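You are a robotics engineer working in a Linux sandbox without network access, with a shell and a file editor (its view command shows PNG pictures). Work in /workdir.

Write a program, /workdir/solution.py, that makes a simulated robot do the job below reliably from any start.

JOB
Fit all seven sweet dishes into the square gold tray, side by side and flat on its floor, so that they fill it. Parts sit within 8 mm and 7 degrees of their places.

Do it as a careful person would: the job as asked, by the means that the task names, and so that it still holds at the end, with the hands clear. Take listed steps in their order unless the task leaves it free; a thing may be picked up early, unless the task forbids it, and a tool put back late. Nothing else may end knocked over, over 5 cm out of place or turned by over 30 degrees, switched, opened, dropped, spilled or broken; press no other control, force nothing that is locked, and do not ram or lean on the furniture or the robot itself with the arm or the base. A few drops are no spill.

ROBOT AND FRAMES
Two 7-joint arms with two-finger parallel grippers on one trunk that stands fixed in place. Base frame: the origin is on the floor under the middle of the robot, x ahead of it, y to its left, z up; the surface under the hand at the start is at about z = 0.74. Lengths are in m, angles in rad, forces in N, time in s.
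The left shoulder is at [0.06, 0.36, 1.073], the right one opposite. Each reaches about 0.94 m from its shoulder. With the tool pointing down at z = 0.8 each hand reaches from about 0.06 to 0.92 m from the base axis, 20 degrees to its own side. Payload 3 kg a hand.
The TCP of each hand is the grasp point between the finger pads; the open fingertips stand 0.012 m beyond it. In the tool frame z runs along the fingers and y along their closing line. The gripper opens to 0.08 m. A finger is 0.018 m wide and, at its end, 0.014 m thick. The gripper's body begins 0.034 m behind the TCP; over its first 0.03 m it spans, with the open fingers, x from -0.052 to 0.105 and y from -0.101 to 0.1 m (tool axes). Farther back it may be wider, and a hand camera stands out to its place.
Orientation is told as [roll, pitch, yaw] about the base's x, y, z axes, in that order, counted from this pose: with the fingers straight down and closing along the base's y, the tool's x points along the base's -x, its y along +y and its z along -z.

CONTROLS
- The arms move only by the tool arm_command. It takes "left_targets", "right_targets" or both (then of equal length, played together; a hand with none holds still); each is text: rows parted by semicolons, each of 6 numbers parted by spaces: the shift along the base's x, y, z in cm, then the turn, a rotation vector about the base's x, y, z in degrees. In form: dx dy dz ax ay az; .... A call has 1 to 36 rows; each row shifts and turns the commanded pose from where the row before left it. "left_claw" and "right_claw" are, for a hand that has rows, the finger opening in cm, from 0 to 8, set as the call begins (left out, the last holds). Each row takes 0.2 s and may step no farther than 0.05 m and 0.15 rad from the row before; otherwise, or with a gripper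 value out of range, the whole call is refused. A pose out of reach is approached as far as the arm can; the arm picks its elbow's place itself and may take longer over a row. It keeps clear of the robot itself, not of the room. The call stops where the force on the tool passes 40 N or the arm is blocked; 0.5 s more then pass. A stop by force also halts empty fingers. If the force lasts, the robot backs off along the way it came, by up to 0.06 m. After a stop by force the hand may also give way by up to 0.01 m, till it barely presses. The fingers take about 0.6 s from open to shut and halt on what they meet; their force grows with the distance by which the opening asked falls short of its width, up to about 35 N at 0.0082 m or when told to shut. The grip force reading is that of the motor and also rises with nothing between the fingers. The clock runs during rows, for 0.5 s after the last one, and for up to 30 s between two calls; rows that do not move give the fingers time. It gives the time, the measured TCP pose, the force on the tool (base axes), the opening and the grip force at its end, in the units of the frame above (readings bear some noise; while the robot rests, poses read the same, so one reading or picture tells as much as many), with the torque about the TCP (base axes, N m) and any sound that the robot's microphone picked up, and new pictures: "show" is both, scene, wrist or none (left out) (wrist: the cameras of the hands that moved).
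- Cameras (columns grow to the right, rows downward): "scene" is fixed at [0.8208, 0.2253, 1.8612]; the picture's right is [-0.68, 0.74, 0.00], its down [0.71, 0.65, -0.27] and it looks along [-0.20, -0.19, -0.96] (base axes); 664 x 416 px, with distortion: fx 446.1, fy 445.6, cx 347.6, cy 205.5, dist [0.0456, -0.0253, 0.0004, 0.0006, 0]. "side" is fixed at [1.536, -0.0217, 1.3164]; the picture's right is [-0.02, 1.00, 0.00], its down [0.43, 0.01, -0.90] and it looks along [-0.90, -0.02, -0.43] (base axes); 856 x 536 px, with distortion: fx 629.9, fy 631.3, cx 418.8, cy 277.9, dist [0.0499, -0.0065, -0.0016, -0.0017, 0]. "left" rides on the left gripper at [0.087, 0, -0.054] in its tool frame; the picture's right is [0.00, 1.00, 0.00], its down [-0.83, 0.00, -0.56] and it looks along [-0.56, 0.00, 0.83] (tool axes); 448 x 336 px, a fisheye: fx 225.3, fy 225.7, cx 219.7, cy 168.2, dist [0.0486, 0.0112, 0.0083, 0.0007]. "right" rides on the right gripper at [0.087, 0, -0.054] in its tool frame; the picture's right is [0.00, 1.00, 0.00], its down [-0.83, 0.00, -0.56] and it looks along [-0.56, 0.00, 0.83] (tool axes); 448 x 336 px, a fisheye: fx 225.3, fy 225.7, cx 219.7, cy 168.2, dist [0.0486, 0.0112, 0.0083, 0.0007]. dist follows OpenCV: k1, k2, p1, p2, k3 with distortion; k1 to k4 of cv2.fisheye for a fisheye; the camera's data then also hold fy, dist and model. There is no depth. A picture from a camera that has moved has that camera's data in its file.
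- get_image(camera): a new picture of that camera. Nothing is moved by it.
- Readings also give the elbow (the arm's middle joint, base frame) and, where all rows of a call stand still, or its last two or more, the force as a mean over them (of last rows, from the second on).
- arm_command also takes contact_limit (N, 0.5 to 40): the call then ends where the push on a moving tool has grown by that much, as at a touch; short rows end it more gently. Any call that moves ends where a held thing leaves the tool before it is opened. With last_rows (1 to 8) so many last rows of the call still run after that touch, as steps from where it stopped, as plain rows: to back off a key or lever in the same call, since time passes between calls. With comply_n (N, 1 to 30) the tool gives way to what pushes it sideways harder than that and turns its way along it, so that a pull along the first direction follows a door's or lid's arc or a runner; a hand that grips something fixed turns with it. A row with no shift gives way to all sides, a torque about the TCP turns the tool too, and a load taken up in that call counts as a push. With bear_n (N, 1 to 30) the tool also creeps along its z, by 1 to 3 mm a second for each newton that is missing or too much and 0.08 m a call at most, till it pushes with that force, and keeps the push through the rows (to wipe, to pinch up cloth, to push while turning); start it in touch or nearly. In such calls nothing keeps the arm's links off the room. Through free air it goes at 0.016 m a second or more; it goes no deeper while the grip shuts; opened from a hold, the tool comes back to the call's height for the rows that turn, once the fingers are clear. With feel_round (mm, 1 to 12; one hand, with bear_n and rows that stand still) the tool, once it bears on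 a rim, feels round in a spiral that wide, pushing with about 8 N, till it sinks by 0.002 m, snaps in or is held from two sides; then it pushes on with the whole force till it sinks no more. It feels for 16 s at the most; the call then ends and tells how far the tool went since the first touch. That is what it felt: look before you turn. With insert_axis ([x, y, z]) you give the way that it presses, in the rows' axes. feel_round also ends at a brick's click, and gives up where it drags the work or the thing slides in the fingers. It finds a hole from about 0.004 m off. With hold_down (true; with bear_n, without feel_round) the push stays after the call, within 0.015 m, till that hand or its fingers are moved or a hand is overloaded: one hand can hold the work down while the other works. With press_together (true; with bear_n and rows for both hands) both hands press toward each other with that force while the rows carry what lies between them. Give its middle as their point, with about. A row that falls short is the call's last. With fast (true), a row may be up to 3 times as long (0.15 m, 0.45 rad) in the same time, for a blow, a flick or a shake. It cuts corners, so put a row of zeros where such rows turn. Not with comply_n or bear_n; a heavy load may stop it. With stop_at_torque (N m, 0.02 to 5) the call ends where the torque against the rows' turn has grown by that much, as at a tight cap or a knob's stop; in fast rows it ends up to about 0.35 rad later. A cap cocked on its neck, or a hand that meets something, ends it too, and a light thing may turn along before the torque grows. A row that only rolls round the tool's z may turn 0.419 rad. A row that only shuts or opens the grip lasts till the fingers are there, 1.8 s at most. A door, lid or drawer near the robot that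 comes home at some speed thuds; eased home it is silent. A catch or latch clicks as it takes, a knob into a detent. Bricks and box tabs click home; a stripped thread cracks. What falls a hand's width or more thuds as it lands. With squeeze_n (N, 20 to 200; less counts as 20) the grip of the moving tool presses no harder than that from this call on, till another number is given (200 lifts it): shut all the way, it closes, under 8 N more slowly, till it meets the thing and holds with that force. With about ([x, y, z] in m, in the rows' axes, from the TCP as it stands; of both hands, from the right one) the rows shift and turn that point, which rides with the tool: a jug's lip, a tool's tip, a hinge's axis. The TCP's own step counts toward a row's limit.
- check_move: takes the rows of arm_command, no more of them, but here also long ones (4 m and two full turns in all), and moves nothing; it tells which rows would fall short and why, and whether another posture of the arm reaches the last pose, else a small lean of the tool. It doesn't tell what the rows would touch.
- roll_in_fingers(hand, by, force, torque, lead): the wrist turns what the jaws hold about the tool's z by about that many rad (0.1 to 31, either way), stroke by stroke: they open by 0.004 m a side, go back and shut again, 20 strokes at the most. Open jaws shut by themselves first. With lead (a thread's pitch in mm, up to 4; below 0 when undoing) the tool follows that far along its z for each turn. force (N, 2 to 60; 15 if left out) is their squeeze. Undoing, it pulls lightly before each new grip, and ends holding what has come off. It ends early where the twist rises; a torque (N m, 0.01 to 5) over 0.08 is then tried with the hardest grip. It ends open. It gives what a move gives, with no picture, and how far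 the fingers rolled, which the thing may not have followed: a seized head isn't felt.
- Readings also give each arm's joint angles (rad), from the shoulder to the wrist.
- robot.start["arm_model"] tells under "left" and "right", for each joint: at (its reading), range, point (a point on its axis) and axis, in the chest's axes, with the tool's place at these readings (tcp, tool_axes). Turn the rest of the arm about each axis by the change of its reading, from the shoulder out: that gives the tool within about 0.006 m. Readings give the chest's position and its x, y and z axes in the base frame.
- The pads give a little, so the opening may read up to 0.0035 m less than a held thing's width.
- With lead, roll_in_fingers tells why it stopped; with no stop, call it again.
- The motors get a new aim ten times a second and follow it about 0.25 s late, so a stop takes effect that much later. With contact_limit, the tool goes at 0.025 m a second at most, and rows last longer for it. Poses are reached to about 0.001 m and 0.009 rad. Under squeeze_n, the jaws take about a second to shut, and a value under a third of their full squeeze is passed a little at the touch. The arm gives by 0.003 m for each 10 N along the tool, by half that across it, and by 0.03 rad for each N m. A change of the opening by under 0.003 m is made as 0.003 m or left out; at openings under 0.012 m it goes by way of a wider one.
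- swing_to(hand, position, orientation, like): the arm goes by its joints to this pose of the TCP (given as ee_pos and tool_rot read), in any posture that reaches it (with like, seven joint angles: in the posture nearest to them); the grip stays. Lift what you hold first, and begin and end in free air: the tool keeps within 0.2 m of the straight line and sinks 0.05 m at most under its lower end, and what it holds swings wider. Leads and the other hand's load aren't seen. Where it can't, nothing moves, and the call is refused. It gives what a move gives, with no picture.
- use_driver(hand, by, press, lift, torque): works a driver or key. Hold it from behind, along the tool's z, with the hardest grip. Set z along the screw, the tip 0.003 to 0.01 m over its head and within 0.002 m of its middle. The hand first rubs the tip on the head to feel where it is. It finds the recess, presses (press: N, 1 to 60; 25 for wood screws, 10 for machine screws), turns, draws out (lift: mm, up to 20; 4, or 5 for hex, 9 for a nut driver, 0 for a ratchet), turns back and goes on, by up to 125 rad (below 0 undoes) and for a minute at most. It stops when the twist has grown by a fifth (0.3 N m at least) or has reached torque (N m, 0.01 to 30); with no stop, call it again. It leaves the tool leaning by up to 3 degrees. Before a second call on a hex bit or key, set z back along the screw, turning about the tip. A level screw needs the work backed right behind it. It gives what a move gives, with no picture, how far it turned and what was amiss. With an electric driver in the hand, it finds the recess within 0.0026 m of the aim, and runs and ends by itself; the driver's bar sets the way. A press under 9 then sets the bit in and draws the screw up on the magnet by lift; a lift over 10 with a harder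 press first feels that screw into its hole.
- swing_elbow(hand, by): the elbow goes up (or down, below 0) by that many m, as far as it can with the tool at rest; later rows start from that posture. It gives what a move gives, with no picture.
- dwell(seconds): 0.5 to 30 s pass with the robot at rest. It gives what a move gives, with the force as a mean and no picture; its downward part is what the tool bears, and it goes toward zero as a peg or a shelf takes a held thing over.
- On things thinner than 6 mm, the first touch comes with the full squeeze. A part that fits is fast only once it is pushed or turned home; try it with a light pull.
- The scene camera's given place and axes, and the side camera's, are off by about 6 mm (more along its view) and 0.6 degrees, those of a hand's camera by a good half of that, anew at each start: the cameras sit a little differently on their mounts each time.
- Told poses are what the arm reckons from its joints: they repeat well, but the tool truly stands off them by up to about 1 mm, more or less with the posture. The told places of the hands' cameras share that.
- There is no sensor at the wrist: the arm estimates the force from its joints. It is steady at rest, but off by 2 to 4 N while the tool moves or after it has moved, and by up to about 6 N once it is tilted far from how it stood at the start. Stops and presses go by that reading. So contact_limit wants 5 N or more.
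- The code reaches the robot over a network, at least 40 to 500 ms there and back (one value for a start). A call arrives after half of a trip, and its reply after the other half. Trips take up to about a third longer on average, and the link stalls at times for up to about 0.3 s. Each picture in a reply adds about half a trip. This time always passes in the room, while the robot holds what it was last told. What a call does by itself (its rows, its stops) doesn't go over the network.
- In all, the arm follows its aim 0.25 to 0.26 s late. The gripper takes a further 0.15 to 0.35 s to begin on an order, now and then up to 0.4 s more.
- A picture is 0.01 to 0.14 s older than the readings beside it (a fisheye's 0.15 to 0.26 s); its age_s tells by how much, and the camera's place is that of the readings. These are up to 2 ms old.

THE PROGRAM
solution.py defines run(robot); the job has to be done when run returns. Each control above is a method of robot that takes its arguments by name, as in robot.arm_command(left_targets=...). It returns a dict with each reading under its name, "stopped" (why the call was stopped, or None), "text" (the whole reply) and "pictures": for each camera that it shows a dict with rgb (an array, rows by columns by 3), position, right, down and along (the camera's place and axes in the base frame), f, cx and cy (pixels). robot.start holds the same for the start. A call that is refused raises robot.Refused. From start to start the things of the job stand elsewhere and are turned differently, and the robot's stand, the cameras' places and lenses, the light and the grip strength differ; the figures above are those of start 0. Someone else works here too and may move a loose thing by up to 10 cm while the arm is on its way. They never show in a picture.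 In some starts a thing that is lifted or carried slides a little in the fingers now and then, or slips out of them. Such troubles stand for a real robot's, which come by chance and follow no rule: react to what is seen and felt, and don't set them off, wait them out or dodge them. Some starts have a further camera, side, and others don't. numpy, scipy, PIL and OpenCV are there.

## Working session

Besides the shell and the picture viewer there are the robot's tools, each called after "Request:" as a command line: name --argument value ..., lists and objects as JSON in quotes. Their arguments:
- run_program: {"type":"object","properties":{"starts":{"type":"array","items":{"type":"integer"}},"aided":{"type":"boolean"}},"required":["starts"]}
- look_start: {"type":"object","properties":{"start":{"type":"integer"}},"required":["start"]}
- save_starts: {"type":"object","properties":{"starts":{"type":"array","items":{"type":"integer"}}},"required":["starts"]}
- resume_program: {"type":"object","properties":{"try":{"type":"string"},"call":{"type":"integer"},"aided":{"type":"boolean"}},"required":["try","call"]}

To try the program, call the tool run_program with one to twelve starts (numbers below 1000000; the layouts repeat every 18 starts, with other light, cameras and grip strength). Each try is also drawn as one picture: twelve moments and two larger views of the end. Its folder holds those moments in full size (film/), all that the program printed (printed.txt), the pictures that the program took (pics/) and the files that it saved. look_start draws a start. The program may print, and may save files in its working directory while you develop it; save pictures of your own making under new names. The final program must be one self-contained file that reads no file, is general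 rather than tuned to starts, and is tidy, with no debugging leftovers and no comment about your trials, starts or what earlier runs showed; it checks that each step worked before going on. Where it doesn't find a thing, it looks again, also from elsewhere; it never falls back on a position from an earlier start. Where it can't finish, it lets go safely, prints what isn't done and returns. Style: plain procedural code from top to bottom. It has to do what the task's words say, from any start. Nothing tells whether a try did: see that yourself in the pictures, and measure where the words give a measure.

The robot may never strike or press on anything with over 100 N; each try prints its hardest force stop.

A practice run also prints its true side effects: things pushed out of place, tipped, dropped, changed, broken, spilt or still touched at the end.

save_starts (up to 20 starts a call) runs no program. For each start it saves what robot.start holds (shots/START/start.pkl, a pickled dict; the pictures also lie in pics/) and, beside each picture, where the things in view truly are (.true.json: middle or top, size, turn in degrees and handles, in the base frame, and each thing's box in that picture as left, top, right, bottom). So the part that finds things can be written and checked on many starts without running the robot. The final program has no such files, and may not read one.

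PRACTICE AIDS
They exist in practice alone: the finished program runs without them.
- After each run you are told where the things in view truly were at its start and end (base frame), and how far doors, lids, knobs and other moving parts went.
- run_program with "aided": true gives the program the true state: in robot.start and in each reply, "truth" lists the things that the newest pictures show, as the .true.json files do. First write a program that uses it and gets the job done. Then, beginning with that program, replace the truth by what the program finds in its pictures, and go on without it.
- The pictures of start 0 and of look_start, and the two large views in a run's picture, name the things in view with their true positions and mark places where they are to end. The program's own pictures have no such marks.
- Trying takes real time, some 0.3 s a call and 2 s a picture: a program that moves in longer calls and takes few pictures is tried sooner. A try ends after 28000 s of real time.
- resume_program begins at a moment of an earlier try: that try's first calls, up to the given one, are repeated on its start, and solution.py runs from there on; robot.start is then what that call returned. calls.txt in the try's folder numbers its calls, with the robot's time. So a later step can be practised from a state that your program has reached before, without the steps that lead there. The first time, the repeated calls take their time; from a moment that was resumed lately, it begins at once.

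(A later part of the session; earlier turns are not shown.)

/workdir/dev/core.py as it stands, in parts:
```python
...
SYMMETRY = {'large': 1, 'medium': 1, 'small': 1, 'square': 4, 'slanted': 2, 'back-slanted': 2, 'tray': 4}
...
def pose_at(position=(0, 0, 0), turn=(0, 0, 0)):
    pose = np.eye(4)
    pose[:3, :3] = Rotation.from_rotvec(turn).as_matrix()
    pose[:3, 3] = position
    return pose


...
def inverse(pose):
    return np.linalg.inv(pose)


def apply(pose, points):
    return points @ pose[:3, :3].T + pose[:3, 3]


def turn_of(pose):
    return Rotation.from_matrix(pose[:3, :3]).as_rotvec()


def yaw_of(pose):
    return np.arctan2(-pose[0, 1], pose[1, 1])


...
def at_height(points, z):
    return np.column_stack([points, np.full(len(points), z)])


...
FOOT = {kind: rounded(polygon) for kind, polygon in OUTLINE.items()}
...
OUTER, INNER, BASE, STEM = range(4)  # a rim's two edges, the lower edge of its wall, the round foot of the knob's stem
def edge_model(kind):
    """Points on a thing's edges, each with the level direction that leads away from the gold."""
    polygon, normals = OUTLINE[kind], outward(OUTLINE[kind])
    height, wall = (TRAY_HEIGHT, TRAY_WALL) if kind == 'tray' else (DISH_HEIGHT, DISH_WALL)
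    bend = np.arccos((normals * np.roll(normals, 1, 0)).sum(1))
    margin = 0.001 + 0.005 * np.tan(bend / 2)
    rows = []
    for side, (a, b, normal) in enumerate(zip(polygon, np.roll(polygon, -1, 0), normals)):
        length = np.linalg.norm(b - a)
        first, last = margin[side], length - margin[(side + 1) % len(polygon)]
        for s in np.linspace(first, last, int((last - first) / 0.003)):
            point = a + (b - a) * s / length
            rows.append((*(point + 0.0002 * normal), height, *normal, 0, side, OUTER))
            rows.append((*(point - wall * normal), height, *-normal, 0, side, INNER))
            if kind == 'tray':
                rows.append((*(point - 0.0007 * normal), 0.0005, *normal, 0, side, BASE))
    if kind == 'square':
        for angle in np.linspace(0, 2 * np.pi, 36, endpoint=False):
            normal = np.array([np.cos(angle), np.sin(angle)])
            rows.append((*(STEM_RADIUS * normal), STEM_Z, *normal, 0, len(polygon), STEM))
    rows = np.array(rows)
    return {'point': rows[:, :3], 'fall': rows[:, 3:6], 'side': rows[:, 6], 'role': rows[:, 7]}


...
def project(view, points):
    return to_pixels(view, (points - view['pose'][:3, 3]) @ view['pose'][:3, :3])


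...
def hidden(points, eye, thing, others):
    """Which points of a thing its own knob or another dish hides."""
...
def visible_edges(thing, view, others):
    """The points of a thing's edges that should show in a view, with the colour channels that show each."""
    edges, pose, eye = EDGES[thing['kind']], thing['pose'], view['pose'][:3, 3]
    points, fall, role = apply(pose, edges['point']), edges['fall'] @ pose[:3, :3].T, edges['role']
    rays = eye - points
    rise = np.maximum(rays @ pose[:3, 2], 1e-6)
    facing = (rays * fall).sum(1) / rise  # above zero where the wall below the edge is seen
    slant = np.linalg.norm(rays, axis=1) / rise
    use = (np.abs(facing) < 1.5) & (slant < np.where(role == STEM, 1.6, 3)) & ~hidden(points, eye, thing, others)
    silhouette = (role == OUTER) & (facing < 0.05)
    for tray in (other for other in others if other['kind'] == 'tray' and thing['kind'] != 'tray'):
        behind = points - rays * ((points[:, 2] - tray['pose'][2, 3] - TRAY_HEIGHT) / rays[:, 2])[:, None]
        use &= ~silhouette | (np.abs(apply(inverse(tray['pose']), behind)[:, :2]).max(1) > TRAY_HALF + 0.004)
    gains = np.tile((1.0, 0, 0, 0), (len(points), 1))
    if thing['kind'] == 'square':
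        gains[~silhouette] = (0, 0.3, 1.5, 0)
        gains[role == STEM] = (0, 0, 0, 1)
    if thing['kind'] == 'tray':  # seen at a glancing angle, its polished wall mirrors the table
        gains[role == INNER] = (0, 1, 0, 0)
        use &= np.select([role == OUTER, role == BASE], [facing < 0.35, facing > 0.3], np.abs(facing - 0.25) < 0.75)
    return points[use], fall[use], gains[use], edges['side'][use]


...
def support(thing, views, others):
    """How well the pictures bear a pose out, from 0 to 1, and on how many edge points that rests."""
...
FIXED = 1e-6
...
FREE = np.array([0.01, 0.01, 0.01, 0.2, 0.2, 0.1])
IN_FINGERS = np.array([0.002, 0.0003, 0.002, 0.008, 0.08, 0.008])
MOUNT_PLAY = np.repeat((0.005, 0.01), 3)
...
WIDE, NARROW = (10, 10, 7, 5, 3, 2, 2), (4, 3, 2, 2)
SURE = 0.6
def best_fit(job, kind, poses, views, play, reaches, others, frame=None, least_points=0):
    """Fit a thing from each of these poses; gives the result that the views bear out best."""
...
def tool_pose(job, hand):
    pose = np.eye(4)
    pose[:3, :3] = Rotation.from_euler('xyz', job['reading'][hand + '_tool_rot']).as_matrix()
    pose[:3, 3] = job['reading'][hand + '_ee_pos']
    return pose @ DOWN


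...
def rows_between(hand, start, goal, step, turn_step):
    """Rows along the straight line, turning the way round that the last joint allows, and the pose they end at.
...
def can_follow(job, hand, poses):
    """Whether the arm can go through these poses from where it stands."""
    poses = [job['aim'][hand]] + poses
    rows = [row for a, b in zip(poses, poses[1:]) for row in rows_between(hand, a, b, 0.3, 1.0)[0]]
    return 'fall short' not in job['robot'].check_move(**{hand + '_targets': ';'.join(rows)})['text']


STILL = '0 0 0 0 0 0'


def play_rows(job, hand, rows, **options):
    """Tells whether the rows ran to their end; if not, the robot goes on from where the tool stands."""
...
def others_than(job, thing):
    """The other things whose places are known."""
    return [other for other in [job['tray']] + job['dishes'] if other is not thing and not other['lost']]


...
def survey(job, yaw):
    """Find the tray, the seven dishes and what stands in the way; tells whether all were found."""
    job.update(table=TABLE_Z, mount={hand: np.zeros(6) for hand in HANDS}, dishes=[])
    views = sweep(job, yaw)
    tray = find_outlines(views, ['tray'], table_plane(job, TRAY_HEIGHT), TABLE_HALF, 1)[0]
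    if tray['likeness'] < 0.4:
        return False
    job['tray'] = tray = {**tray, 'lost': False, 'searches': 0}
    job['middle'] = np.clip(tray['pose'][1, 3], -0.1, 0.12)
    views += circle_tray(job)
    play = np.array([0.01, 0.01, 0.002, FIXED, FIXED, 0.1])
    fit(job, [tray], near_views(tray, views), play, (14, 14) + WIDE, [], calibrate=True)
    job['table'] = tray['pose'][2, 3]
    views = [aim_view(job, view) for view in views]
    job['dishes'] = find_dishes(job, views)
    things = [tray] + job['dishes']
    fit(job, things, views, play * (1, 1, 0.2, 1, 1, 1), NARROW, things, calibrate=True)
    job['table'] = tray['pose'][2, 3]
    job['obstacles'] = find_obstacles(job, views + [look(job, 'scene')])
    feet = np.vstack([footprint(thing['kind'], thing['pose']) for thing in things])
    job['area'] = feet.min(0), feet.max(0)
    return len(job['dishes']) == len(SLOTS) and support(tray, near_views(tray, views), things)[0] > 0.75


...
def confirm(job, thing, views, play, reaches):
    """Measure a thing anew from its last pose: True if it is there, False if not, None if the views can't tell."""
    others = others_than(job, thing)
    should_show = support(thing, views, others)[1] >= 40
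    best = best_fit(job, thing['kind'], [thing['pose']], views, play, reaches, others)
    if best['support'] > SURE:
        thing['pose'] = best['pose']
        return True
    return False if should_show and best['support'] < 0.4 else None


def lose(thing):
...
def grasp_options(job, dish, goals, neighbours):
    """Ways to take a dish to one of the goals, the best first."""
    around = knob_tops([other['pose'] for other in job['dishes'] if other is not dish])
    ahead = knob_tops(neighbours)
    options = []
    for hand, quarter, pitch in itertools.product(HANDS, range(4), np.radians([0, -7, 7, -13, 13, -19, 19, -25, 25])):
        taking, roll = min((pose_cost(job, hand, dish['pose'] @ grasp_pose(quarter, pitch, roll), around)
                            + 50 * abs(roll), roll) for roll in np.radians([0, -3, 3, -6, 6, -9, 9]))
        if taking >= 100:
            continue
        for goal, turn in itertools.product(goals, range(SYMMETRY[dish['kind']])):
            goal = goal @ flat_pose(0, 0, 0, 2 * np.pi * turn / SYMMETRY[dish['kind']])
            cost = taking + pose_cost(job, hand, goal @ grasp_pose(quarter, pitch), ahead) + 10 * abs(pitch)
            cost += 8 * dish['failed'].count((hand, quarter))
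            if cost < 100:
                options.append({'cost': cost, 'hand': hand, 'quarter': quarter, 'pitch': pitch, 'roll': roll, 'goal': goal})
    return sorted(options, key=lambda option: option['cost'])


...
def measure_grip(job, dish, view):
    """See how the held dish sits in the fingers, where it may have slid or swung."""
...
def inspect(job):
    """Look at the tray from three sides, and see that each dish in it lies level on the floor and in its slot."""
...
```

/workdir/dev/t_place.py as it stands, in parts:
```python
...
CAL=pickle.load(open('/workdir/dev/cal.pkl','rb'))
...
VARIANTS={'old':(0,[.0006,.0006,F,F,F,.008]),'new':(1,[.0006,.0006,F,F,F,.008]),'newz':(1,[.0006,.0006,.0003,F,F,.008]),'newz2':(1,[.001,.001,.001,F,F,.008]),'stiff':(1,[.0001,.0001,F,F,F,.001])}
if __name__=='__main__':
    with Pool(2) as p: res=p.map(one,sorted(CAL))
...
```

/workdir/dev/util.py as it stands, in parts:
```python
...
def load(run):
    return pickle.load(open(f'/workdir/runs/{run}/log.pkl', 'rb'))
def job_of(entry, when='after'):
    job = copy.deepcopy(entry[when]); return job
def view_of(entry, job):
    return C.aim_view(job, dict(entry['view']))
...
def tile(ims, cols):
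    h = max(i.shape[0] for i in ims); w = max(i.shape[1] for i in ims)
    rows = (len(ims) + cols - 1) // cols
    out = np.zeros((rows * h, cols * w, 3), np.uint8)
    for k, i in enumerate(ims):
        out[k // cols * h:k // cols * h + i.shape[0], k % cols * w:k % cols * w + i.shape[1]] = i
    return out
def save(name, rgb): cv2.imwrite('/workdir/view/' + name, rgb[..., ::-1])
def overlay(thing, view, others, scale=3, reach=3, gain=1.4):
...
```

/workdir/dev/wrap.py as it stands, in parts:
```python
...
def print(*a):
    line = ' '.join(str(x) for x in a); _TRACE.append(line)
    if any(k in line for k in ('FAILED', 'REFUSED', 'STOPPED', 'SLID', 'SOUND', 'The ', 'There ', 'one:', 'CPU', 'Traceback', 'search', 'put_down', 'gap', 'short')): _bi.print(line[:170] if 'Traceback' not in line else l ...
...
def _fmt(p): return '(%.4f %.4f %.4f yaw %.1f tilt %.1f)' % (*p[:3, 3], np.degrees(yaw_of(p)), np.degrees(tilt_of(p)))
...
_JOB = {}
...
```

View /workdir/view/a.png

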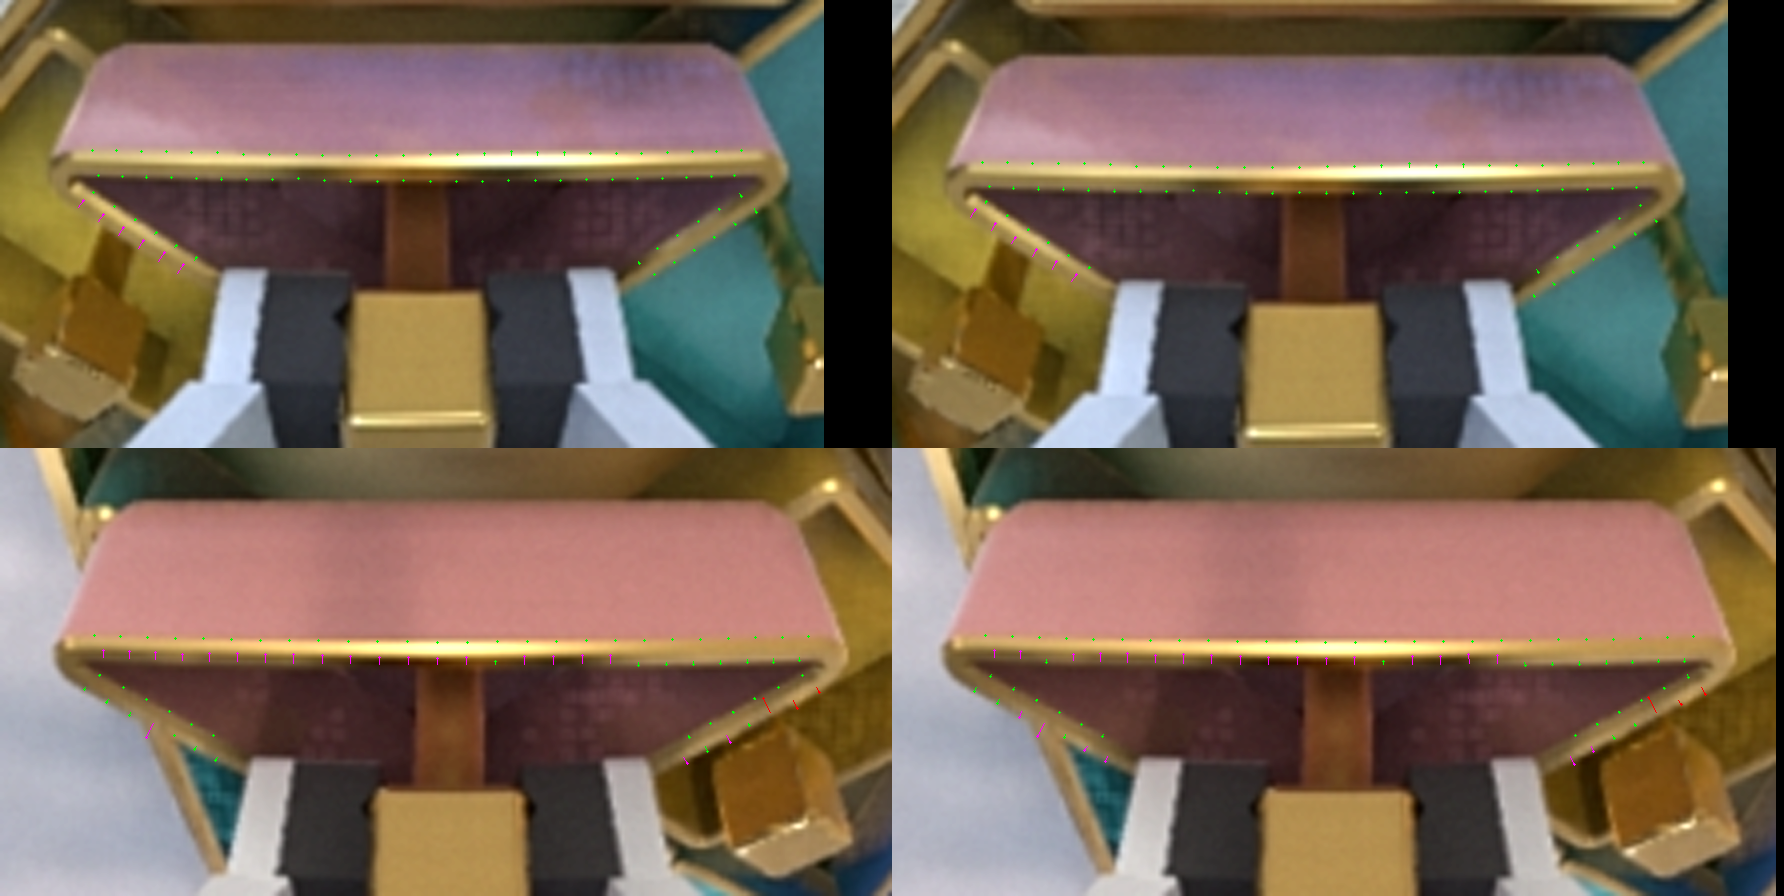

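```bash
cd /workdir; cat > dev/t_grip3.py <<'E'
from t_place import *
ims=[]
L=load('012_start6'); g0=job_of(L[19],'before')['held']['grip']
for k in (19,20,21):
    j=job_of(L[k],'after'); d=j['dishes'][0]; v=view_of(L[k],j); tool=v['tool']
    for g in (g0,d['grip']):
        t={'kind':'large','pose':tool@g}
        im=cv2.resize(v['rgb'],None,fx=1.5,fy=1.5,interpolation=cv2.INTER_CUBIC)
        for z in (0,0.025):
            p=C.project(v,C.apply(t['pose'],C.at_height(np.vstack([np.linspace(a,b,20) for a,b in zip(C.FOOT['large'],np.roll(C.FOOT['large'],-1,0))]),z)))
            cv2.polylines(im,[((p+.5)*1.5).astype(np.int32)],True,(255,0,0) if z else (255,0,255),1)
        ims.append(im)
save('a.png',tile(ims,2))
E
cd dev; python t_grip3.py; sed -n 1,40p ../runs/012_start6/printed.txt | cut -c1-200
```

```text
  look 14 survey scene t 74.2
survey 8.9s True table 0.7393 mounts {'left': [4.15, 1.18, -5.27, -0.41, -0.02, -0.18], 'right': [-3.95, 1.04, 1.43, -0.29, -0.17, -0.18]} obstacles 251
   tray (0.6273 0.1138 0.7393 yaw -0.7 tilt 0.0) like 0.78 sup 0.00
   large (0.5644 0.3280 0.7393 yaw 5.6 tilt 0.0) like 0.97 sup 0.98
   large (0.5403 -0.0827 0.7390 yaw 164.9 tilt 0.0) like 0.94 sup 0.95
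   medium (0.4656 -0.2986 0.7392 yaw 139.2 tilt 0.0) like 0.90 sup 0.96
   small (0.7217 0.3609 0.7396 yaw 54.8 tilt 0.0) like 0.88 sup 0.97
   small (0.5391 0.5756 0.7394 yaw 116.0 tilt 0.0) like 0.82 sup 1.00
   slanted (0.6968 -0.3018 0.7394 yaw 106.6 tilt 0.0) like 0.84 sup 0.90
   square (0.7044 0.5520 0.7394 yaw 28.6 tilt 0.0) like 1.00 sup 0.66
choose_slots 4.7s 
choose_grasp 0.1s large goals 1 {'cost': 0.39, 'hand': 'left', 'quarter': 3.0, 'pitch': 0.0, 'roll': 0.0}
  look 15 pick left t 91.8
    confirm large True 1.00 n 243 d [ 0.6 -0.1 -0. ] -0.1
  move left t 95.7 ok err [-0.1 -0.  -0.2] 0.30 deg at [0.5649, 0.3278, 0.7851] F [-1.1, -0.6, 0.6] w 0.0319 
  move left t 100.5 FAILED err [-88.8 140.    0.2] 54.35 deg at [0.6129, 0.2529, 0.8653] F [-0.9, 1.1, 1.2] w 0.0 ['stopped in row 4 (left hand): the held thing left the tool; the commanded pose is no
The large dish slipped out of the fingers.
put_down 0.1s large
bring 0.3s === large seated False lost True (0.6130 0.2530 0.8195 yaw 35.0 tilt 0.1)
  look 16 views_of left t 106.5
  look 17 views_of left t 110.9
search 1.1s large True (0.5916 0.2948 0.7393 yaw 18.9 tilt 0.0) sup 0.69
choose_grasp 0.1s large goals 1 {'cost': 0.39, 'hand': 'left', 'quarter': 3.0, 'pitch': 0.0, 'roll': 0.0}
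  look 18 pick left t 117.5
    confirm large True 0.65 n 228 d [ 2.  -0.8  0. ] 1.0
  move left t 121.3 ok err [-0.  -0.5  0. ] 0.08 deg at [0.5936, 0.2935, 0.7853] F [-2.5, -2.0, 1.2] w 0.0319 
  look 19 look_while_lowering left t 127.5
    grip large 1.00 n 174 starts 63 d [ 4.8  0.1 -1.5] [  0.1 -15.2  -0.3] SLID
  move left t 134.8 ok err [ 0.6  0.3 -0.1] 0.34 deg at [0.7078, 0.1139, 0.8225] F [-0.7, 1.6, -1.7] w 0.016 
  look 20 look_while_lowering left t 134.8
    grip large 1.00 n 143 starts 1 d [ 0.5 -0.2  1.9] [ 0.1 -2.5  0.2] SLID
  move left t 141.4 ok err [ 0.   0.1 -0.3] 0.05 deg at [0.7083, 0.1136, 0.7917] F [-2.0, 0.1, -2.3] w 0.016 
  look 21 set_in_tray left t 141.4
    grip large 0.95 n 135 starts 1 d [0.9 0.1 2. ] [-0.1 -4.3 -0.2] SLID
stands 0.0s True [-7.9  0.2]
  look 22 let_go left t 144.8
    confirm large False 0.16 n 137 d [0. 0. 0.] -0.0
bring 2.6s === large seated False lost True (0.7045 0.1137 0.7473 yaw 89.5 tilt 0.0)
  look 23 views_of left t 150.5
  look 24 views_of left t 155.0
```

View /workdir/view/a.png

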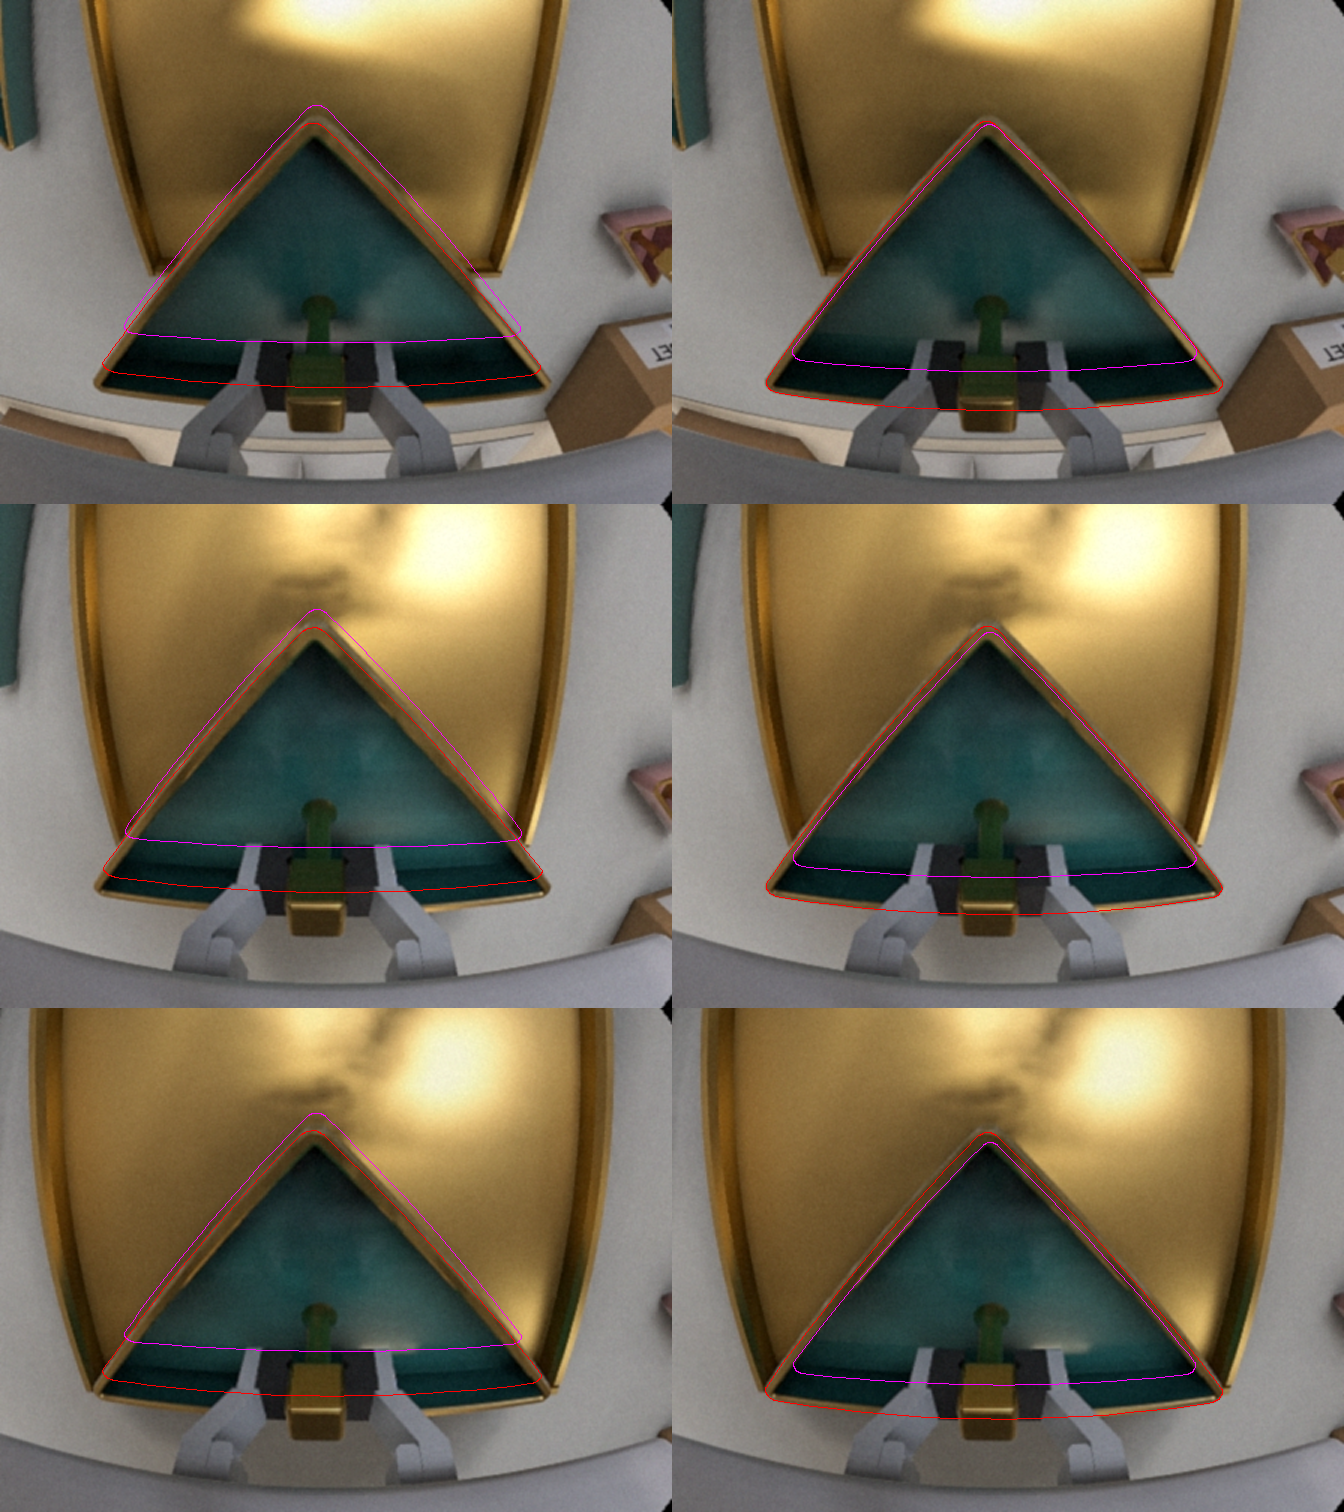

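```bash
cd /workdir; cat > dev/t_grip4.py <<'E'
from t_place import *
import inspect
src_edges=inspect.getsource(C.edge_model); src_vis=inspect.getsource(C.visible_edges)
def variant(name):
    e,v=src_edges,src_vis
    if 'far' in name:
        v=v.replace("use = (np.abs(facing) < 1.5) & (slant < np.where(role == STEM, 1.6, 3))","use = (facing < 1.5) & (facing > np.where(role == OUTER, -2.5, -1.5)) & (slant < np.where(role == STEM, 1.6, 3))")
    if 'stem' in name:
        e=e.replace("if kind == 'square':","if kind != 'tray':")
    exec(e,C.__dict__); exec(v,C.__dict__); C.EDGES={k:C.edge_model(k) for k in C.OUTLINE}
def one(run):
    L=load(run); out=[]
    for name in NAMES:
        variant(name)
        for k,e in enumerate(L):
            if e['who']!='look_while_lowering' or L[k-1]['who']!='pick': continue
            d=job_of(e,'before')['held']
            if d is None: continue
            g0=d['grip']; q=int(round(C.yaw_of(C.inverse(g0)@C.DOWN)/(np.pi/2)))%(4//C.SYMMETRY[d['kind']])
            if run=='012_start6' and k==19: g0=job_of(e,'after')['dishes'][0]['grip']; q=9
            for kk in range(k,k+3):
                if L[kk]['who'] not in('look_while_lowering','set_in_tray'): break
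                j=job_of(L[kk],'before'); d=j['held']; v=view_of(L[kk],j); tool=v['tool']
                b=C.best_fit(j,d['kind'],[tool@g0],[v],C.IN_FINGERS*(2,1,2,1,3,1),C.WIDE,C.others_than(j,d),tool)
                c=C.inverse(tool)@b['pose']@C.inverse(g0)
                out.append((name,d['kind'].replace('back-',''),q,c[0,3]*1000,c[2,3]*1000,np.degrees(C.turn_of(c)[1]),b['support'],run,kk))
    return out
NAMES=sys.argv[1:]
if __name__=='__main__':
    with Pool(2) as p: res=[x for r in p.map(one,sorted(CAL)) for x in r]
    for key in sorted({r[1:3] for r in res}):
        print(key)
        for name in NAMES:
            a=np.array([r[3:7] for r in res if r[0]==name and r[1:3]==key])
            print('   %-9s n %2d mean'%(name,len(a)),np.round(a.mean(0),2),'sd',np.round(a[:,:3].std(0),2),'max pitch %.1f min sup %.2f'%(np.abs(a[:,2]).max(),a[:,3].min()))
E
cd dev; export OMP_NUM_THREADS=1 OPENBLAS_NUM_THREADS=1; python t_grip4.py base far stem far+stem
```

```text
('large', 0)
   base      n 31 mean [ 0.13  0.81 -0.06  0.96] sd [0.29 0.64 0.21] max pitch 0.7 min sup 0.60
   far       n 31 mean [ 0.13  0.63 -0.11  0.97] sd [0.29 0.65 0.22] max pitch 0.7 min sup 0.60
   stem      n 31 mean [ 0.08  0.41 -0.22  0.97] sd [0.27 0.41 0.21] max pitch 0.9 min sup 0.90
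   far+stem  n 31 mean [ 0.1   0.37 -0.23  0.97] sd [0.27 0.42 0.21] max pitch 0.9 min sup 0.90
('large', 1)
   base      n  9 mean [-0.23 -0.25 -0.03  1.  ] sd [0.23 0.38 0.16] max pitch 0.3 min sup 0.99
   far       n  9 mean [-0.07 -0.45  0.06  1.  ] sd [0.21 0.53 0.23] max pitch 0.5 min sup 1.00
   stem      n  9 mean [-0.27 -0.21 -0.14  0.91] sd [0.27 0.35 0.11] max pitch 0.3 min sup 0.87
   far+stem  n  9 mean [-0.17 -0.34 -0.1   0.91] sd [0.23 0.41 0.09] max pitch 0.2 min sup 0.87
('large', 2)
   base      n 36 mean [-0.21 -0.08  0.03  0.96] sd [0.64 0.55 0.3 ] max pitch 0.8 min sup 0.62
   far       n 36 mean [-0.21 -0.15  0.01  0.97] sd [0.65 0.5  0.32] max pitch 0.8 min sup 0.89
   stem      n 36 mean [-0.23 -0.09  0.01  0.95] sd [0.61 0.39 0.31] max pitch 0.6 min sup 0.89
   far+stem  n 36 mean [-0.22 -0.13 -0.01  0.95] sd [0.61 0.4  0.32] max pitch 0.6 min sup 0.86
('large', 3)
   base      n  3 mean [-0.21  1.66 -1.54  1.  ] sd [0.27 0.15 0.54] max pitch 2.2 min sup 0.99
   far       n  3 mean [-0.18  1.62 -1.62  1.  ] sd [0.24 0.18 0.44] max pitch 2.2 min sup 0.99
   stem      n  3 mean [-0.2   1.64 -1.57  0.95] sd [0.27 0.15 0.55] max pitch 2.2 min sup 0.94
   far+stem  n  3 mean [-0.17  1.62 -1.67  0.95] sd [0.24 0.17 0.43] max pitch 2.2 min sup 0.94
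('large', 9)
   base      n  3 mean [ 0.91  2.61 -4.36  0.98] sd [0.58 2.07 3.39] max pitch 7.9 min sup 0.95
   far       n  3 mean [ 0.91  2.61 -4.36  0.98] sd [0.58 2.07 3.39] max pitch 7.9 min sup 0.95
   stem      n  3 mean [ 0.92  2.68 -4.49  0.96] sd [0.51 1.94 3.1 ] max pitch 7.7 min sup 0.94
   far+stem  n  3 mean [ 0.92  2.68 -4.49  0.96] sd [0.51 1.94 3.1 ] max pitch 7.7 min sup 0.94
('medium', 0)
   base      n  3 mean [ 0.58 -0.58 -0.23  0.98] sd [0.01 0.14 0.15] max pitch 0.4 min sup 0.93
   far       n  3 mean [ 0.58 -0.58 -0.23  0.98] sd [0.01 0.14 0.15] max pitch 0.4 min sup 0.93
   stem      n  3 mean [ 0.53 -0.47 -0.    0.92] sd [0.02 0.15 0.08] max pitch 0.1 min sup 0.87
   far+stem  n  3 mean [ 0.53 -0.47 -0.    0.92] sd [0.02 0.15 0.08] max pitch 0.1 min sup 0.87
('medium', 1)
   base      n  3 mean [ 0.41 -0.97 -0.02  0.99] sd [0.11 0.3  0.1 ] max pitch 0.1 min sup 0.98
   far       n  3 mean [ 0.41 -0.97 -0.02  0.99] sd [0.11 0.3  0.1 ] max pitch 0.1 min sup 0.98
   stem      n  3 mean [ 0.56 -1.17  0.82  0.84] sd [0.08 0.28 0.06] max pitch 0.9 min sup 0.76
   far+stem  n  3 mean [ 0.56 -1.17  0.82  0.84] sd [0.08 0.28 0.06] max pitch 0.9 min sup 0.76
('medium', 2)
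   base      n 18 mean [ 0.08 -0.84  0.36  0.99] sd [0.35 0.36 0.67] max pitch 1.6 min sup 0.96
   far       n 18 mean [ 0.08 -0.84  0.36  0.99] sd [0.35 0.36 0.67] max pitch 1.6 min sup 0.96
   stem      n 18 mean [ 0.02 -0.8   0.62  0.97] sd [0.33 0.35 0.54] max pitch 1.9 min sup 0.91
   far+stem  n 18 mean [ 0.02 -0.8   0.62  0.97] sd [0.33 0.35 0.54] max pitch 1.9 min sup 0.91
('medium', 3)
   base      n 18 mean [-0.04  0.16 -0.35  0.99] sd [0.3  0.49 0.61] max pitch 1.7 min sup 0.97
   far       n 18 mean [-0.03  0.14 -0.35  0.98] sd [0.3  0.51 0.6 ] max pitch 1.7 min sup 0.90
   stem      n 18 mean [-0.09  0.31 -0.58  0.98] sd [0.3  0.52 0.5 ] max pitch 1.6 min sup 0.91
   far+stem  n 18 mean [-0.09  0.3  -0.58  0.97] sd [0.3  0.52 0.5 ] max pitch 1.6 min sup 0.90
('slanted', 0)
   base      n 15 mean [-0.    0.45 -0.1   0.95] sd [0.25 0.62 0.61] max pitch 1.0 min sup 0.65
   far       n 15 mean [-0.    0.45 -0.1   0.95] sd [0.25 0.62 0.61] max pitch 1.0 min sup 0.65
   stem      n 15 mean [ 0.17  0.15 -0.7   0.89] sd [0.35 0.2  0.64] max pitch 1.9 min sup 0.64
   far+stem  n 15 mean [ 0.17  0.15 -0.7   0.89] sd [0.35 0.2  0.64] max pitch 1.9 min sup 0.64
('slanted', 1)
   base      n 27 mean [ 0.01 -0.17 -0.21  0.99] sd [0.48 0.71 0.61] max pitch 2.0 min sup 0.89
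   far       n 27 mean [-0.02 -0.13 -0.2   0.99] sd [0.45 0.62 0.52] max pitch 2.0 min sup 0.89
   stem      n 27 mean [-0.14  0.04  0.12  0.76] sd [0.36 0.54 0.28] max pitch 0.5 min sup 0.66
   far+stem  n 27 mean [-0.1  -0.02  0.03  0.76] sd [0.37 0.53 0.3 ] max pitch 0.5 min sup 0.66
('small', 0)
   base      n 24 mean [-0.42  0.72 -0.11  0.95] sd [0.66 1.21 0.53] max pitch 1.4 min sup 0.83
   far       n 24 mean [-0.4   0.68 -0.12  0.95] sd [0.65 1.17 0.53] max pitch 1.4 min sup 0.83
   stem      n 24 mean [-0.6   1.05 -0.43  0.91] sd [0.44 0.62 0.32] max pitch 1.0 min sup 0.62
   far+stem  n 24 mean [-0.58  1.02 -0.44  0.91] sd [0.44 0.59 0.32] max pitch 1.0 min sup 0.62
('small', 1)
   base      n  6 mean [ 0.17 -0.13 -3.    0.86] sd [0.89 0.57 2.7 ] max pitch 6.0 min sup 0.71
   far       n  6 mean [ 0.32 -0.28 -2.6   0.89] sd [1.07 0.68 3.04] max pitch 6.0 min sup 0.71
   stem      n  6 mean [ 0.47  0.01 -4.08  0.5 ] sd [1.01 1.11 5.85] max pitch 11.6 min sup 0.35
   far+stem  n  6 mean [ 0.44  0.04 -4.54  0.5 ] sd [1.   1.07 5.41] max pitch 11.6 min sup 0.33
('small', 2)
   base      n 18 mean [-0.23  0.03 -0.3   0.99] sd [0.52 1.04 0.56] max pitch 1.1 min sup 0.90
   far       n 18 mean [-0.23  0.03 -0.3   0.99] sd [0.52 1.04 0.56] max pitch 1.1 min sup 0.90
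   stem      n 18 mean [-0.46  0.39 -0.21  0.98] sd [0.35 0.65 0.13] max pitch 0.5 min sup 0.89
   far+stem  n 18 mean [-0.46  0.39 -0.21  0.98] sd [0.35 0.65 0.13] max pitch 0.5 min sup 0.89
('small', 3)
   base      n 36 mean [-0.21 -0.   -0.38  1.  ] sd [0.5  0.6  0.48] max pitch 1.3 min sup 0.94
   far       n 36 mean [-0.2  -0.01 -0.38  1.  ] sd [0.5  0.61 0.48] max pitch 1.3 min sup 0.94
   stem      n 36 mean [-0.89  0.94 -0.41  0.97] sd [0.67 0.87 0.38] max pitch 1.0 min sup 0.85
   far+stem  n 36 mean [-0.88  0.93 -0.41  0.97] sd [0.67 0.87 0.38] max pitch 1.0 min sup 0.85
('square', 0)
   base      n 42 mean [-0.29  0.48 -0.46  0.91] sd [0.99 0.59 1.34] max pitch 8.7 min sup 0.70
   far       n 42 mean [-0.29  0.48 -0.46  0.91] sd [0.99 0.59 1.34] max pitch 8.7 min sup 0.70
   stem      n 42 mean [-0.29  0.48 -0.46  0.91] sd [0.99 0.59 1.34] max pitch 8.7 min sup 0.70
   far+stem  n 42 mean [-0.29  0.48 -0.46  0.91] sd [0.99 0.59 1.34] max pitch 8.7 min sup 0.70
```

```bash
cd /workdir; python - <<'E'
s=open('dev/core.py').read()
def rep(a,b):
    global s
    assert s.count(a)==1,(s.count(a),a); s=s.replace(a,b)
rep("""    use = (np.abs(facing) < 1.5) & (slant < np.where(role == STEM, 1.6, 3)) & ~hidden(points, eye, thing, others)
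    silhouette = (role == OUTER) & (facing < 0.05)
""","""    silhouette = (role == OUTER) & (facing < 0.05)
    close_by = np.linalg.norm(rays, axis=1) < 0.19
    use = (np.abs(facing) < 1.5) & (slant < np.where(role == STEM, 1.6, 3)) | silhouette & close_by & (slant < 6)
    use &= ~hidden(points, eye, thing, others)
""")
rep("IN_FINGERS = np.array([0.002, 0.0003, 0.002, 0.008, 0.08, 0.008])","IN_FINGERS = np.array([0.002, 0.0003, 0.002, 0.008, 0.025, 0.008])")
rep("play = np.array([0.01, 0.01, 0.002, FIXED, FIXED, 0.1])","play = np.array([0.01, 0.01, 0.001, FIXED, FIXED, 0.1])")
rep("""    best = best_fit(job, thing['kind'], [thing['pose']], views, play, reaches, others)
    if best['support'] > SURE:
        thing['pose']""","""    best = best_fit(job, thing['kind'], [thing['pose']], views, play, reaches, others)
    if should_show and best['support'] < 0.85:  # a rim has several edges, and the fit may have taken the wrong one
        poses = [best['pose'] @ pose_at((x, y, 0)) for x, y in itertools.product((-0.0025, 0, 0.0025), repeat=2)]
        beside = best_fit(job, thing['kind'], poses, views, play, NARROW[1:], others)
        best = beside if beside['support'] > best['support'] + 0.1 else best
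    if best['support'] > SURE:
        thing['pose']""")
rep("""            cost += 8 * dish['failed'].count((hand, quarter))
""","""            cost += 8 * dish['failed'].count((hand, quarter))
            cost += (dish['kind'], quarter) == ('small', 1)  # the camera would see little of it but its long side
""")
rep("""    return 'fall short' not in job['robot'].check_move(**{hand + '_targets': ';'.join(rows)})['text']
""","""    try:
        return 'fall short' not in job['robot'].check_move(**{hand + '_targets': ';'.join(rows)})['text']
    except job['robot'].Refused:
        return False
""")
open('dev/core.py','w').write(s)
E
cd dev; export OMP_NUM_THREADS=1 OPENBLAS_NUM_THREADS=1; sed -i 's/C.IN_FINGERS\*(2,1,2,1,3,1)/C.IN_FINGERS/' t_grip4.py; python t_grip4.py base | paste - - | cut -c1-150
cat > t_conf.py <<'E'
from t_place import *
L=load('013_start16')
for k in (41,44,47,50):
    e=L[k]; job=job_of(e,'before'); v=view_of(e,job)
    d=[d for d in job['dishes'] if d['kind']=='square'][0]; p=d['pose']
    print(C.confirm(job,d,[v],C.SLIDING,C.WIDE),np.round((d['pose']-p)[:3,3]*1000,1),C.support(d,[v],C.others_than(job,d)))
E
python t_conf.py; python t_place.py | tail -5
```

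```text
('large', 0)	   base      n 31 mean [ 0.12  0.58 -0.11  0.97] sd [0.29 0.58 0.19] max pitch 0.7 min sup 0.59
('large', 1)	   base      n  9 mean [-0.08 -0.44  0.06  1.  ] sd [0.21 0.53 0.2 ] max pitch 0.4 min sup 1.00
('large', 2)	   base      n 36 mean [-0.2  -0.15 -0.01  0.97] sd [0.63 0.49 0.27] max pitch 0.6 min sup 0.89
('large', 3)	   base      n  3 mean [-0.23  1.29 -1.18  1.  ] sd [0.22 0.13 0.36] max pitch 1.7 min sup 0.99
('large', 9)	   base      n  3 mean [ 0.03  0.38 -0.18  1.  ] sd [0.12 0.37 0.15] max pitch 0.4 min sup 1.00
('medium', 0)	   base      n  3 mean [ 0.56 -0.56 -0.12  0.98] sd [0.   0.13 0.07] max pitch 0.2 min sup 0.93
('medium', 1)	   base      n  3 mean [ 0.39 -0.95 -0.05  0.98] sd [0.1  0.29 0.06] max pitch 0.1 min sup 0.98
('medium', 2)	   base      n 18 mean [ 0.09 -0.8   0.16  0.99] sd [0.31 0.35 0.27] max pitch 0.6 min sup 0.96
('medium', 3)	   base      n 18 mean [-0.01  0.06 -0.23  0.98] sd [0.29 0.43 0.41] max pitch 1.1 min sup 0.89
('slanted', 0)	   base      n 15 mean [-0.02  0.44 -0.05  0.95] sd [0.27 0.49 0.28] max pitch 0.4 min sup 0.65
('slanted', 1)	   base      n 27 mean [-0.06 -0.07 -0.09  0.99] sd [0.36 0.5  0.31] max pitch 0.7 min sup 0.84
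('small', 0)	   base      n 24 mean [-0.24  0.38 -0.04  0.94] sd [0.46 0.78 0.21] max pitch 0.5 min sup 0.83
('small', 1)	   base      n  6 mean [ 0.21 -0.53 -0.34  0.88] sd [0.89 0.16 0.26] max pitch 0.6 min sup 0.76
('small', 2)	   base      n 18 mean [-0.23 -0.01 -0.13  0.98] sd [0.37 0.73 0.24] max pitch 0.5 min sup 0.90
('small', 3)	   base      n 36 mean [-0.15 -0.11 -0.26  0.99] sd [0.4  0.42 0.34] max pitch 0.8 min sup 0.92
('square', 0)	   base      n 42 mean [-0.32  0.5  -0.3   0.91] sd [0.85 0.46 0.63] max pitch 3.7 min sup 0.62
True [-1.   1.8 -0. ] (0.7385515006340708, 151)
True [-0.5  1.8 -0. ] (0.7502433597552496, 153)
True [-0.7  2.2 -0. ] (0.8067493307031139, 151)
True [-0.4  1.6 -0. ] (0.8289528577388402, 153)
old 98 xy pct [1.17 1.58 1.97 2.48 4.03] z [-0.5  -0.08  0.25  0.65  1.47] pick dz 97 [-0.78 -0.38 -0.1   0.09  0.97]
new 98 xy pct [1.13 1.61 2.   2.64 3.79] z [-0.62 -0.14  0.25  0.67  1.53] pick dz 97 [-0.68 -0.34 -0.06  0.17  0.82]
newz 98 xy pct [1.18 1.7  2.03 3.17 3.86] z [-0.9  -0.27  0.05  0.41  1.37] pick dz 97 [-0.68 -0.34 -0.06  0.17  0.82]
newz2 98 xy pct [1.2  1.7  2.   2.94 3.35] z [-1.05 -0.36  0.07  0.55  1.49] pick dz 97 [-0.68 -0.34 -0.06  0.17  0.82]
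stiff 98 xy pct [1.23 1.61 2.13 3.19 3.86] z [-0.62 -0.14  0.26  0.67  1.53] pick dz 97 [-0.68 -0.34 -0.06  0.17  0.82]
```

```bash
cd /workdir/dev; cat > t_grip5.py <<'E'
from t_place import *
def one(run):
    L=load(run); out=[]; ims=[]
    for k,e in enumerate(L):
        if e['who']!='look_while_lowering' or L[k-1]['who']!='pick': continue
        d=job_of(e,'before')['held']
        if d is None: continue
        g0=g=d['grip']
        for kk in range(k,k+3):
            if L[kk]['who'] not in('look_while_lowering','set_in_tray'): break
            j=job_of(L[kk],'before'); d=j['held']; v=view_of(L[kk],j); tool=v['tool']; d['grip']=g; d['pose']=tool@g
            b=C.best_fit(j,d['kind'],[tool@g],[v],C.IN_FINGERS,C.WIDE,C.others_than(j,d),tool)
            C.measure_grip(j,d,v); g=d['grip']; c=g@C.inverse(g0); s=C.support(d,[v],C.others_than(j,d))[0]
            if b['support']<0.85 or np.abs(c[:3,3]).max()>0.0017 or abs(C.turn_of(c)[1])>0.025:
                out.append('%s %d %s first %.2f then %.2f [%.1f %.1f %.1f°]'%(run,kk,d['kind'],b['support'],s,c[0,3]*1000,c[2,3]*1000,np.degrees(C.turn_of(c)[1])))
                if b['support']<0.7: ims.append(overlay(b,v,C.others_than(j,d),scale=2,reach=4))
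    return out,ims
if __name__=='__main__':
    runs=sys.argv[1:] or sorted(CAL)
    with Pool(2) as p: res=p.map(one,runs)
    print('\n'.join(x for r in res for x in r[0])); save('a.png',tile([x for r in res for x in r[1]],3))
E
export OMP_NUM_THREADS=1 OPENBLAS_NUM_THREADS=1; python t_grip5.py
```

```text
012_start6 19 large first 0.66 then 1.00 [3.8 -4.9 -10.1°]
012_start6 20 large first 1.00 then 1.00 [3.6 -4.6 -9.7°]
012_start6 21 large first 0.96 then 0.96 [3.1 -5.1 -8.7°]
012_start6 33 medium first 1.00 then 1.00 [0.0 0.6 -1.7°]
013_start10 31 slanted first 0.65 then 1.00 [0.5 0.0 -0.0°]
013_start14 23 large first 0.61 then 1.00 [0.2 1.1 -0.1°]
013_start14 41 square first 0.85 then 0.85 [-0.5 0.5 -0.4°]
013_start15 16 large first 1.00 then 1.00 [0.1 1.5 -1.7°]
013_start15 18 large first 0.99 then 0.99 [-0.3 1.6 -1.6°]
013_start15 43 small first 0.96 then 0.96 [-0.6 -0.5 -1.5°]
013_start16 51 square first 0.94 then 0.94 [-2.9 -0.4 -0.3°]
013_start16 52 square first 0.95 then 0.95 [-3.2 0.0 -0.2°]
013_start16 53 square first 0.91 then 0.91 [-2.9 -0.2 -0.6°]
013_start16 56 small first 0.80 then 0.95 [2.9 -2.0 1.0°]
013_start16 57 small first 0.88 then 0.88 [2.0 -1.8 1.4°]
013_start16 58 small first 0.93 then 0.93 [1.6 -1.3 1.5°]
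013_start4 37 square first 0.84 then 0.84 [-0.4 0.2 -0.1°]
013_start8 23 large first 1.00 then 1.00 [0.0 1.7 0.1°]
013_start8 41 small first 0.90 then 0.90 [-1.3 1.7 -0.1°]
013_start9 38 square first 0.84 then 0.84 [-0.3 1.0 -0.3°]
013_start9 53 small first 0.83 then 0.83 [0.1 -0.0 0.0°]
```

View /workdir/view/a.png

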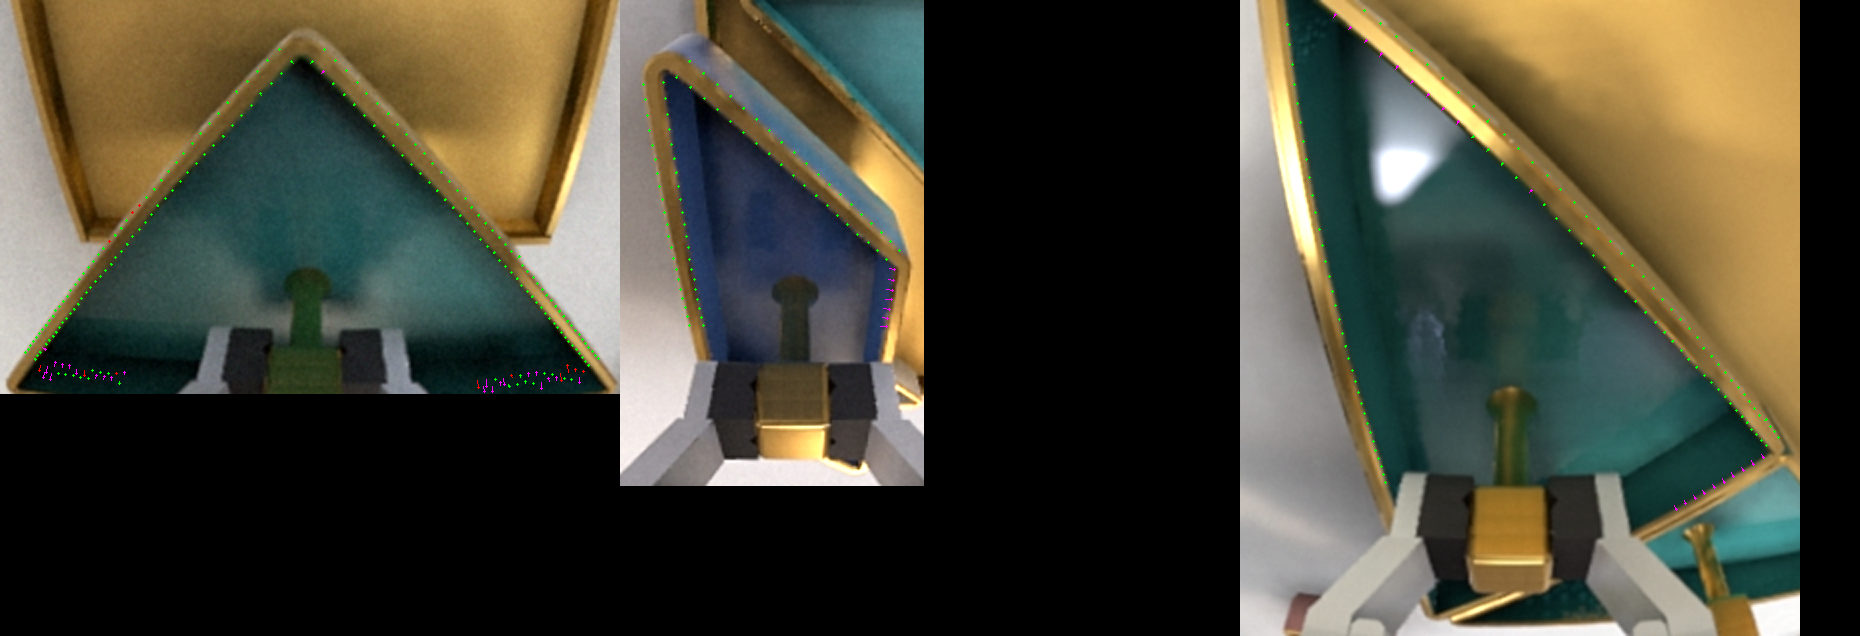

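```bash
cd /workdir; cat > dev/hook_drop.py <<'E'

# ---- development only: drop the held dish at a random point of its way to the tray
import sys as _sys
_RNG = None
_DROPS = {}
def hook(job, hand, goal, step, o):
    global _RNG
    if _RNG is None: _RNG = np.random.default_rng(int(abs(job['tray']['pose'][0, 3]) * 1e7)) if job.get('tray') and job['held'] else None
    d = job['held']
    if d is None or _sys._getframe(2).f_code.co_name != 'carry' or _sys._getframe(3).f_code.co_name != 'set_in_tray': return
    start = job['aim'][hand]; way = np.linalg.norm((goal - start)[:2, 3])
    if way < 0.05 or _DROPS.get(id(d)) or sum(_DROPS.values()) >= 3 or _RNG.random() > 0.45: return
    _DROPS[id(d)] = 1
    part = max(0.1, 1 - _RNG.uniform(0, 0.17) / way)
    rows, _ = rows_between(hand, start, goal, 0.04, 0.14)
    n = max(1, round(part * len(rows)))
    play_rows(job, hand, rows[:n] + [STILL] * 2)
    play_rows(job, hand, [STILL] * 3, **{hand + '_claw': 3.5})
    play_rows(job, hand, [STILL], **{hand + '_claw': 0})
    job['aim'][hand] = tool_pose(job, hand)
    print('The DROP', d['kind'], _fmt(tool_pose(job, hand) @ d['grip']), 'w', job['reading'][hand + '_width'])
    _JOB['skip'] = True
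_move1 = move
def move(job, hand, goal, step=0.04, **o):
    hook_(job, hand, goal, step, o)
    if _JOB.pop('skip', False): return False
    return _move1(job, hand, goal, step, **o)
hook_ = hook; del hook
E
cat dev/core.py dev/wrap.py dev/hook_drop.py > solution.py; python -c "import ast;ast.parse(open('solution.py').read())"
```

```text
(no output)
```

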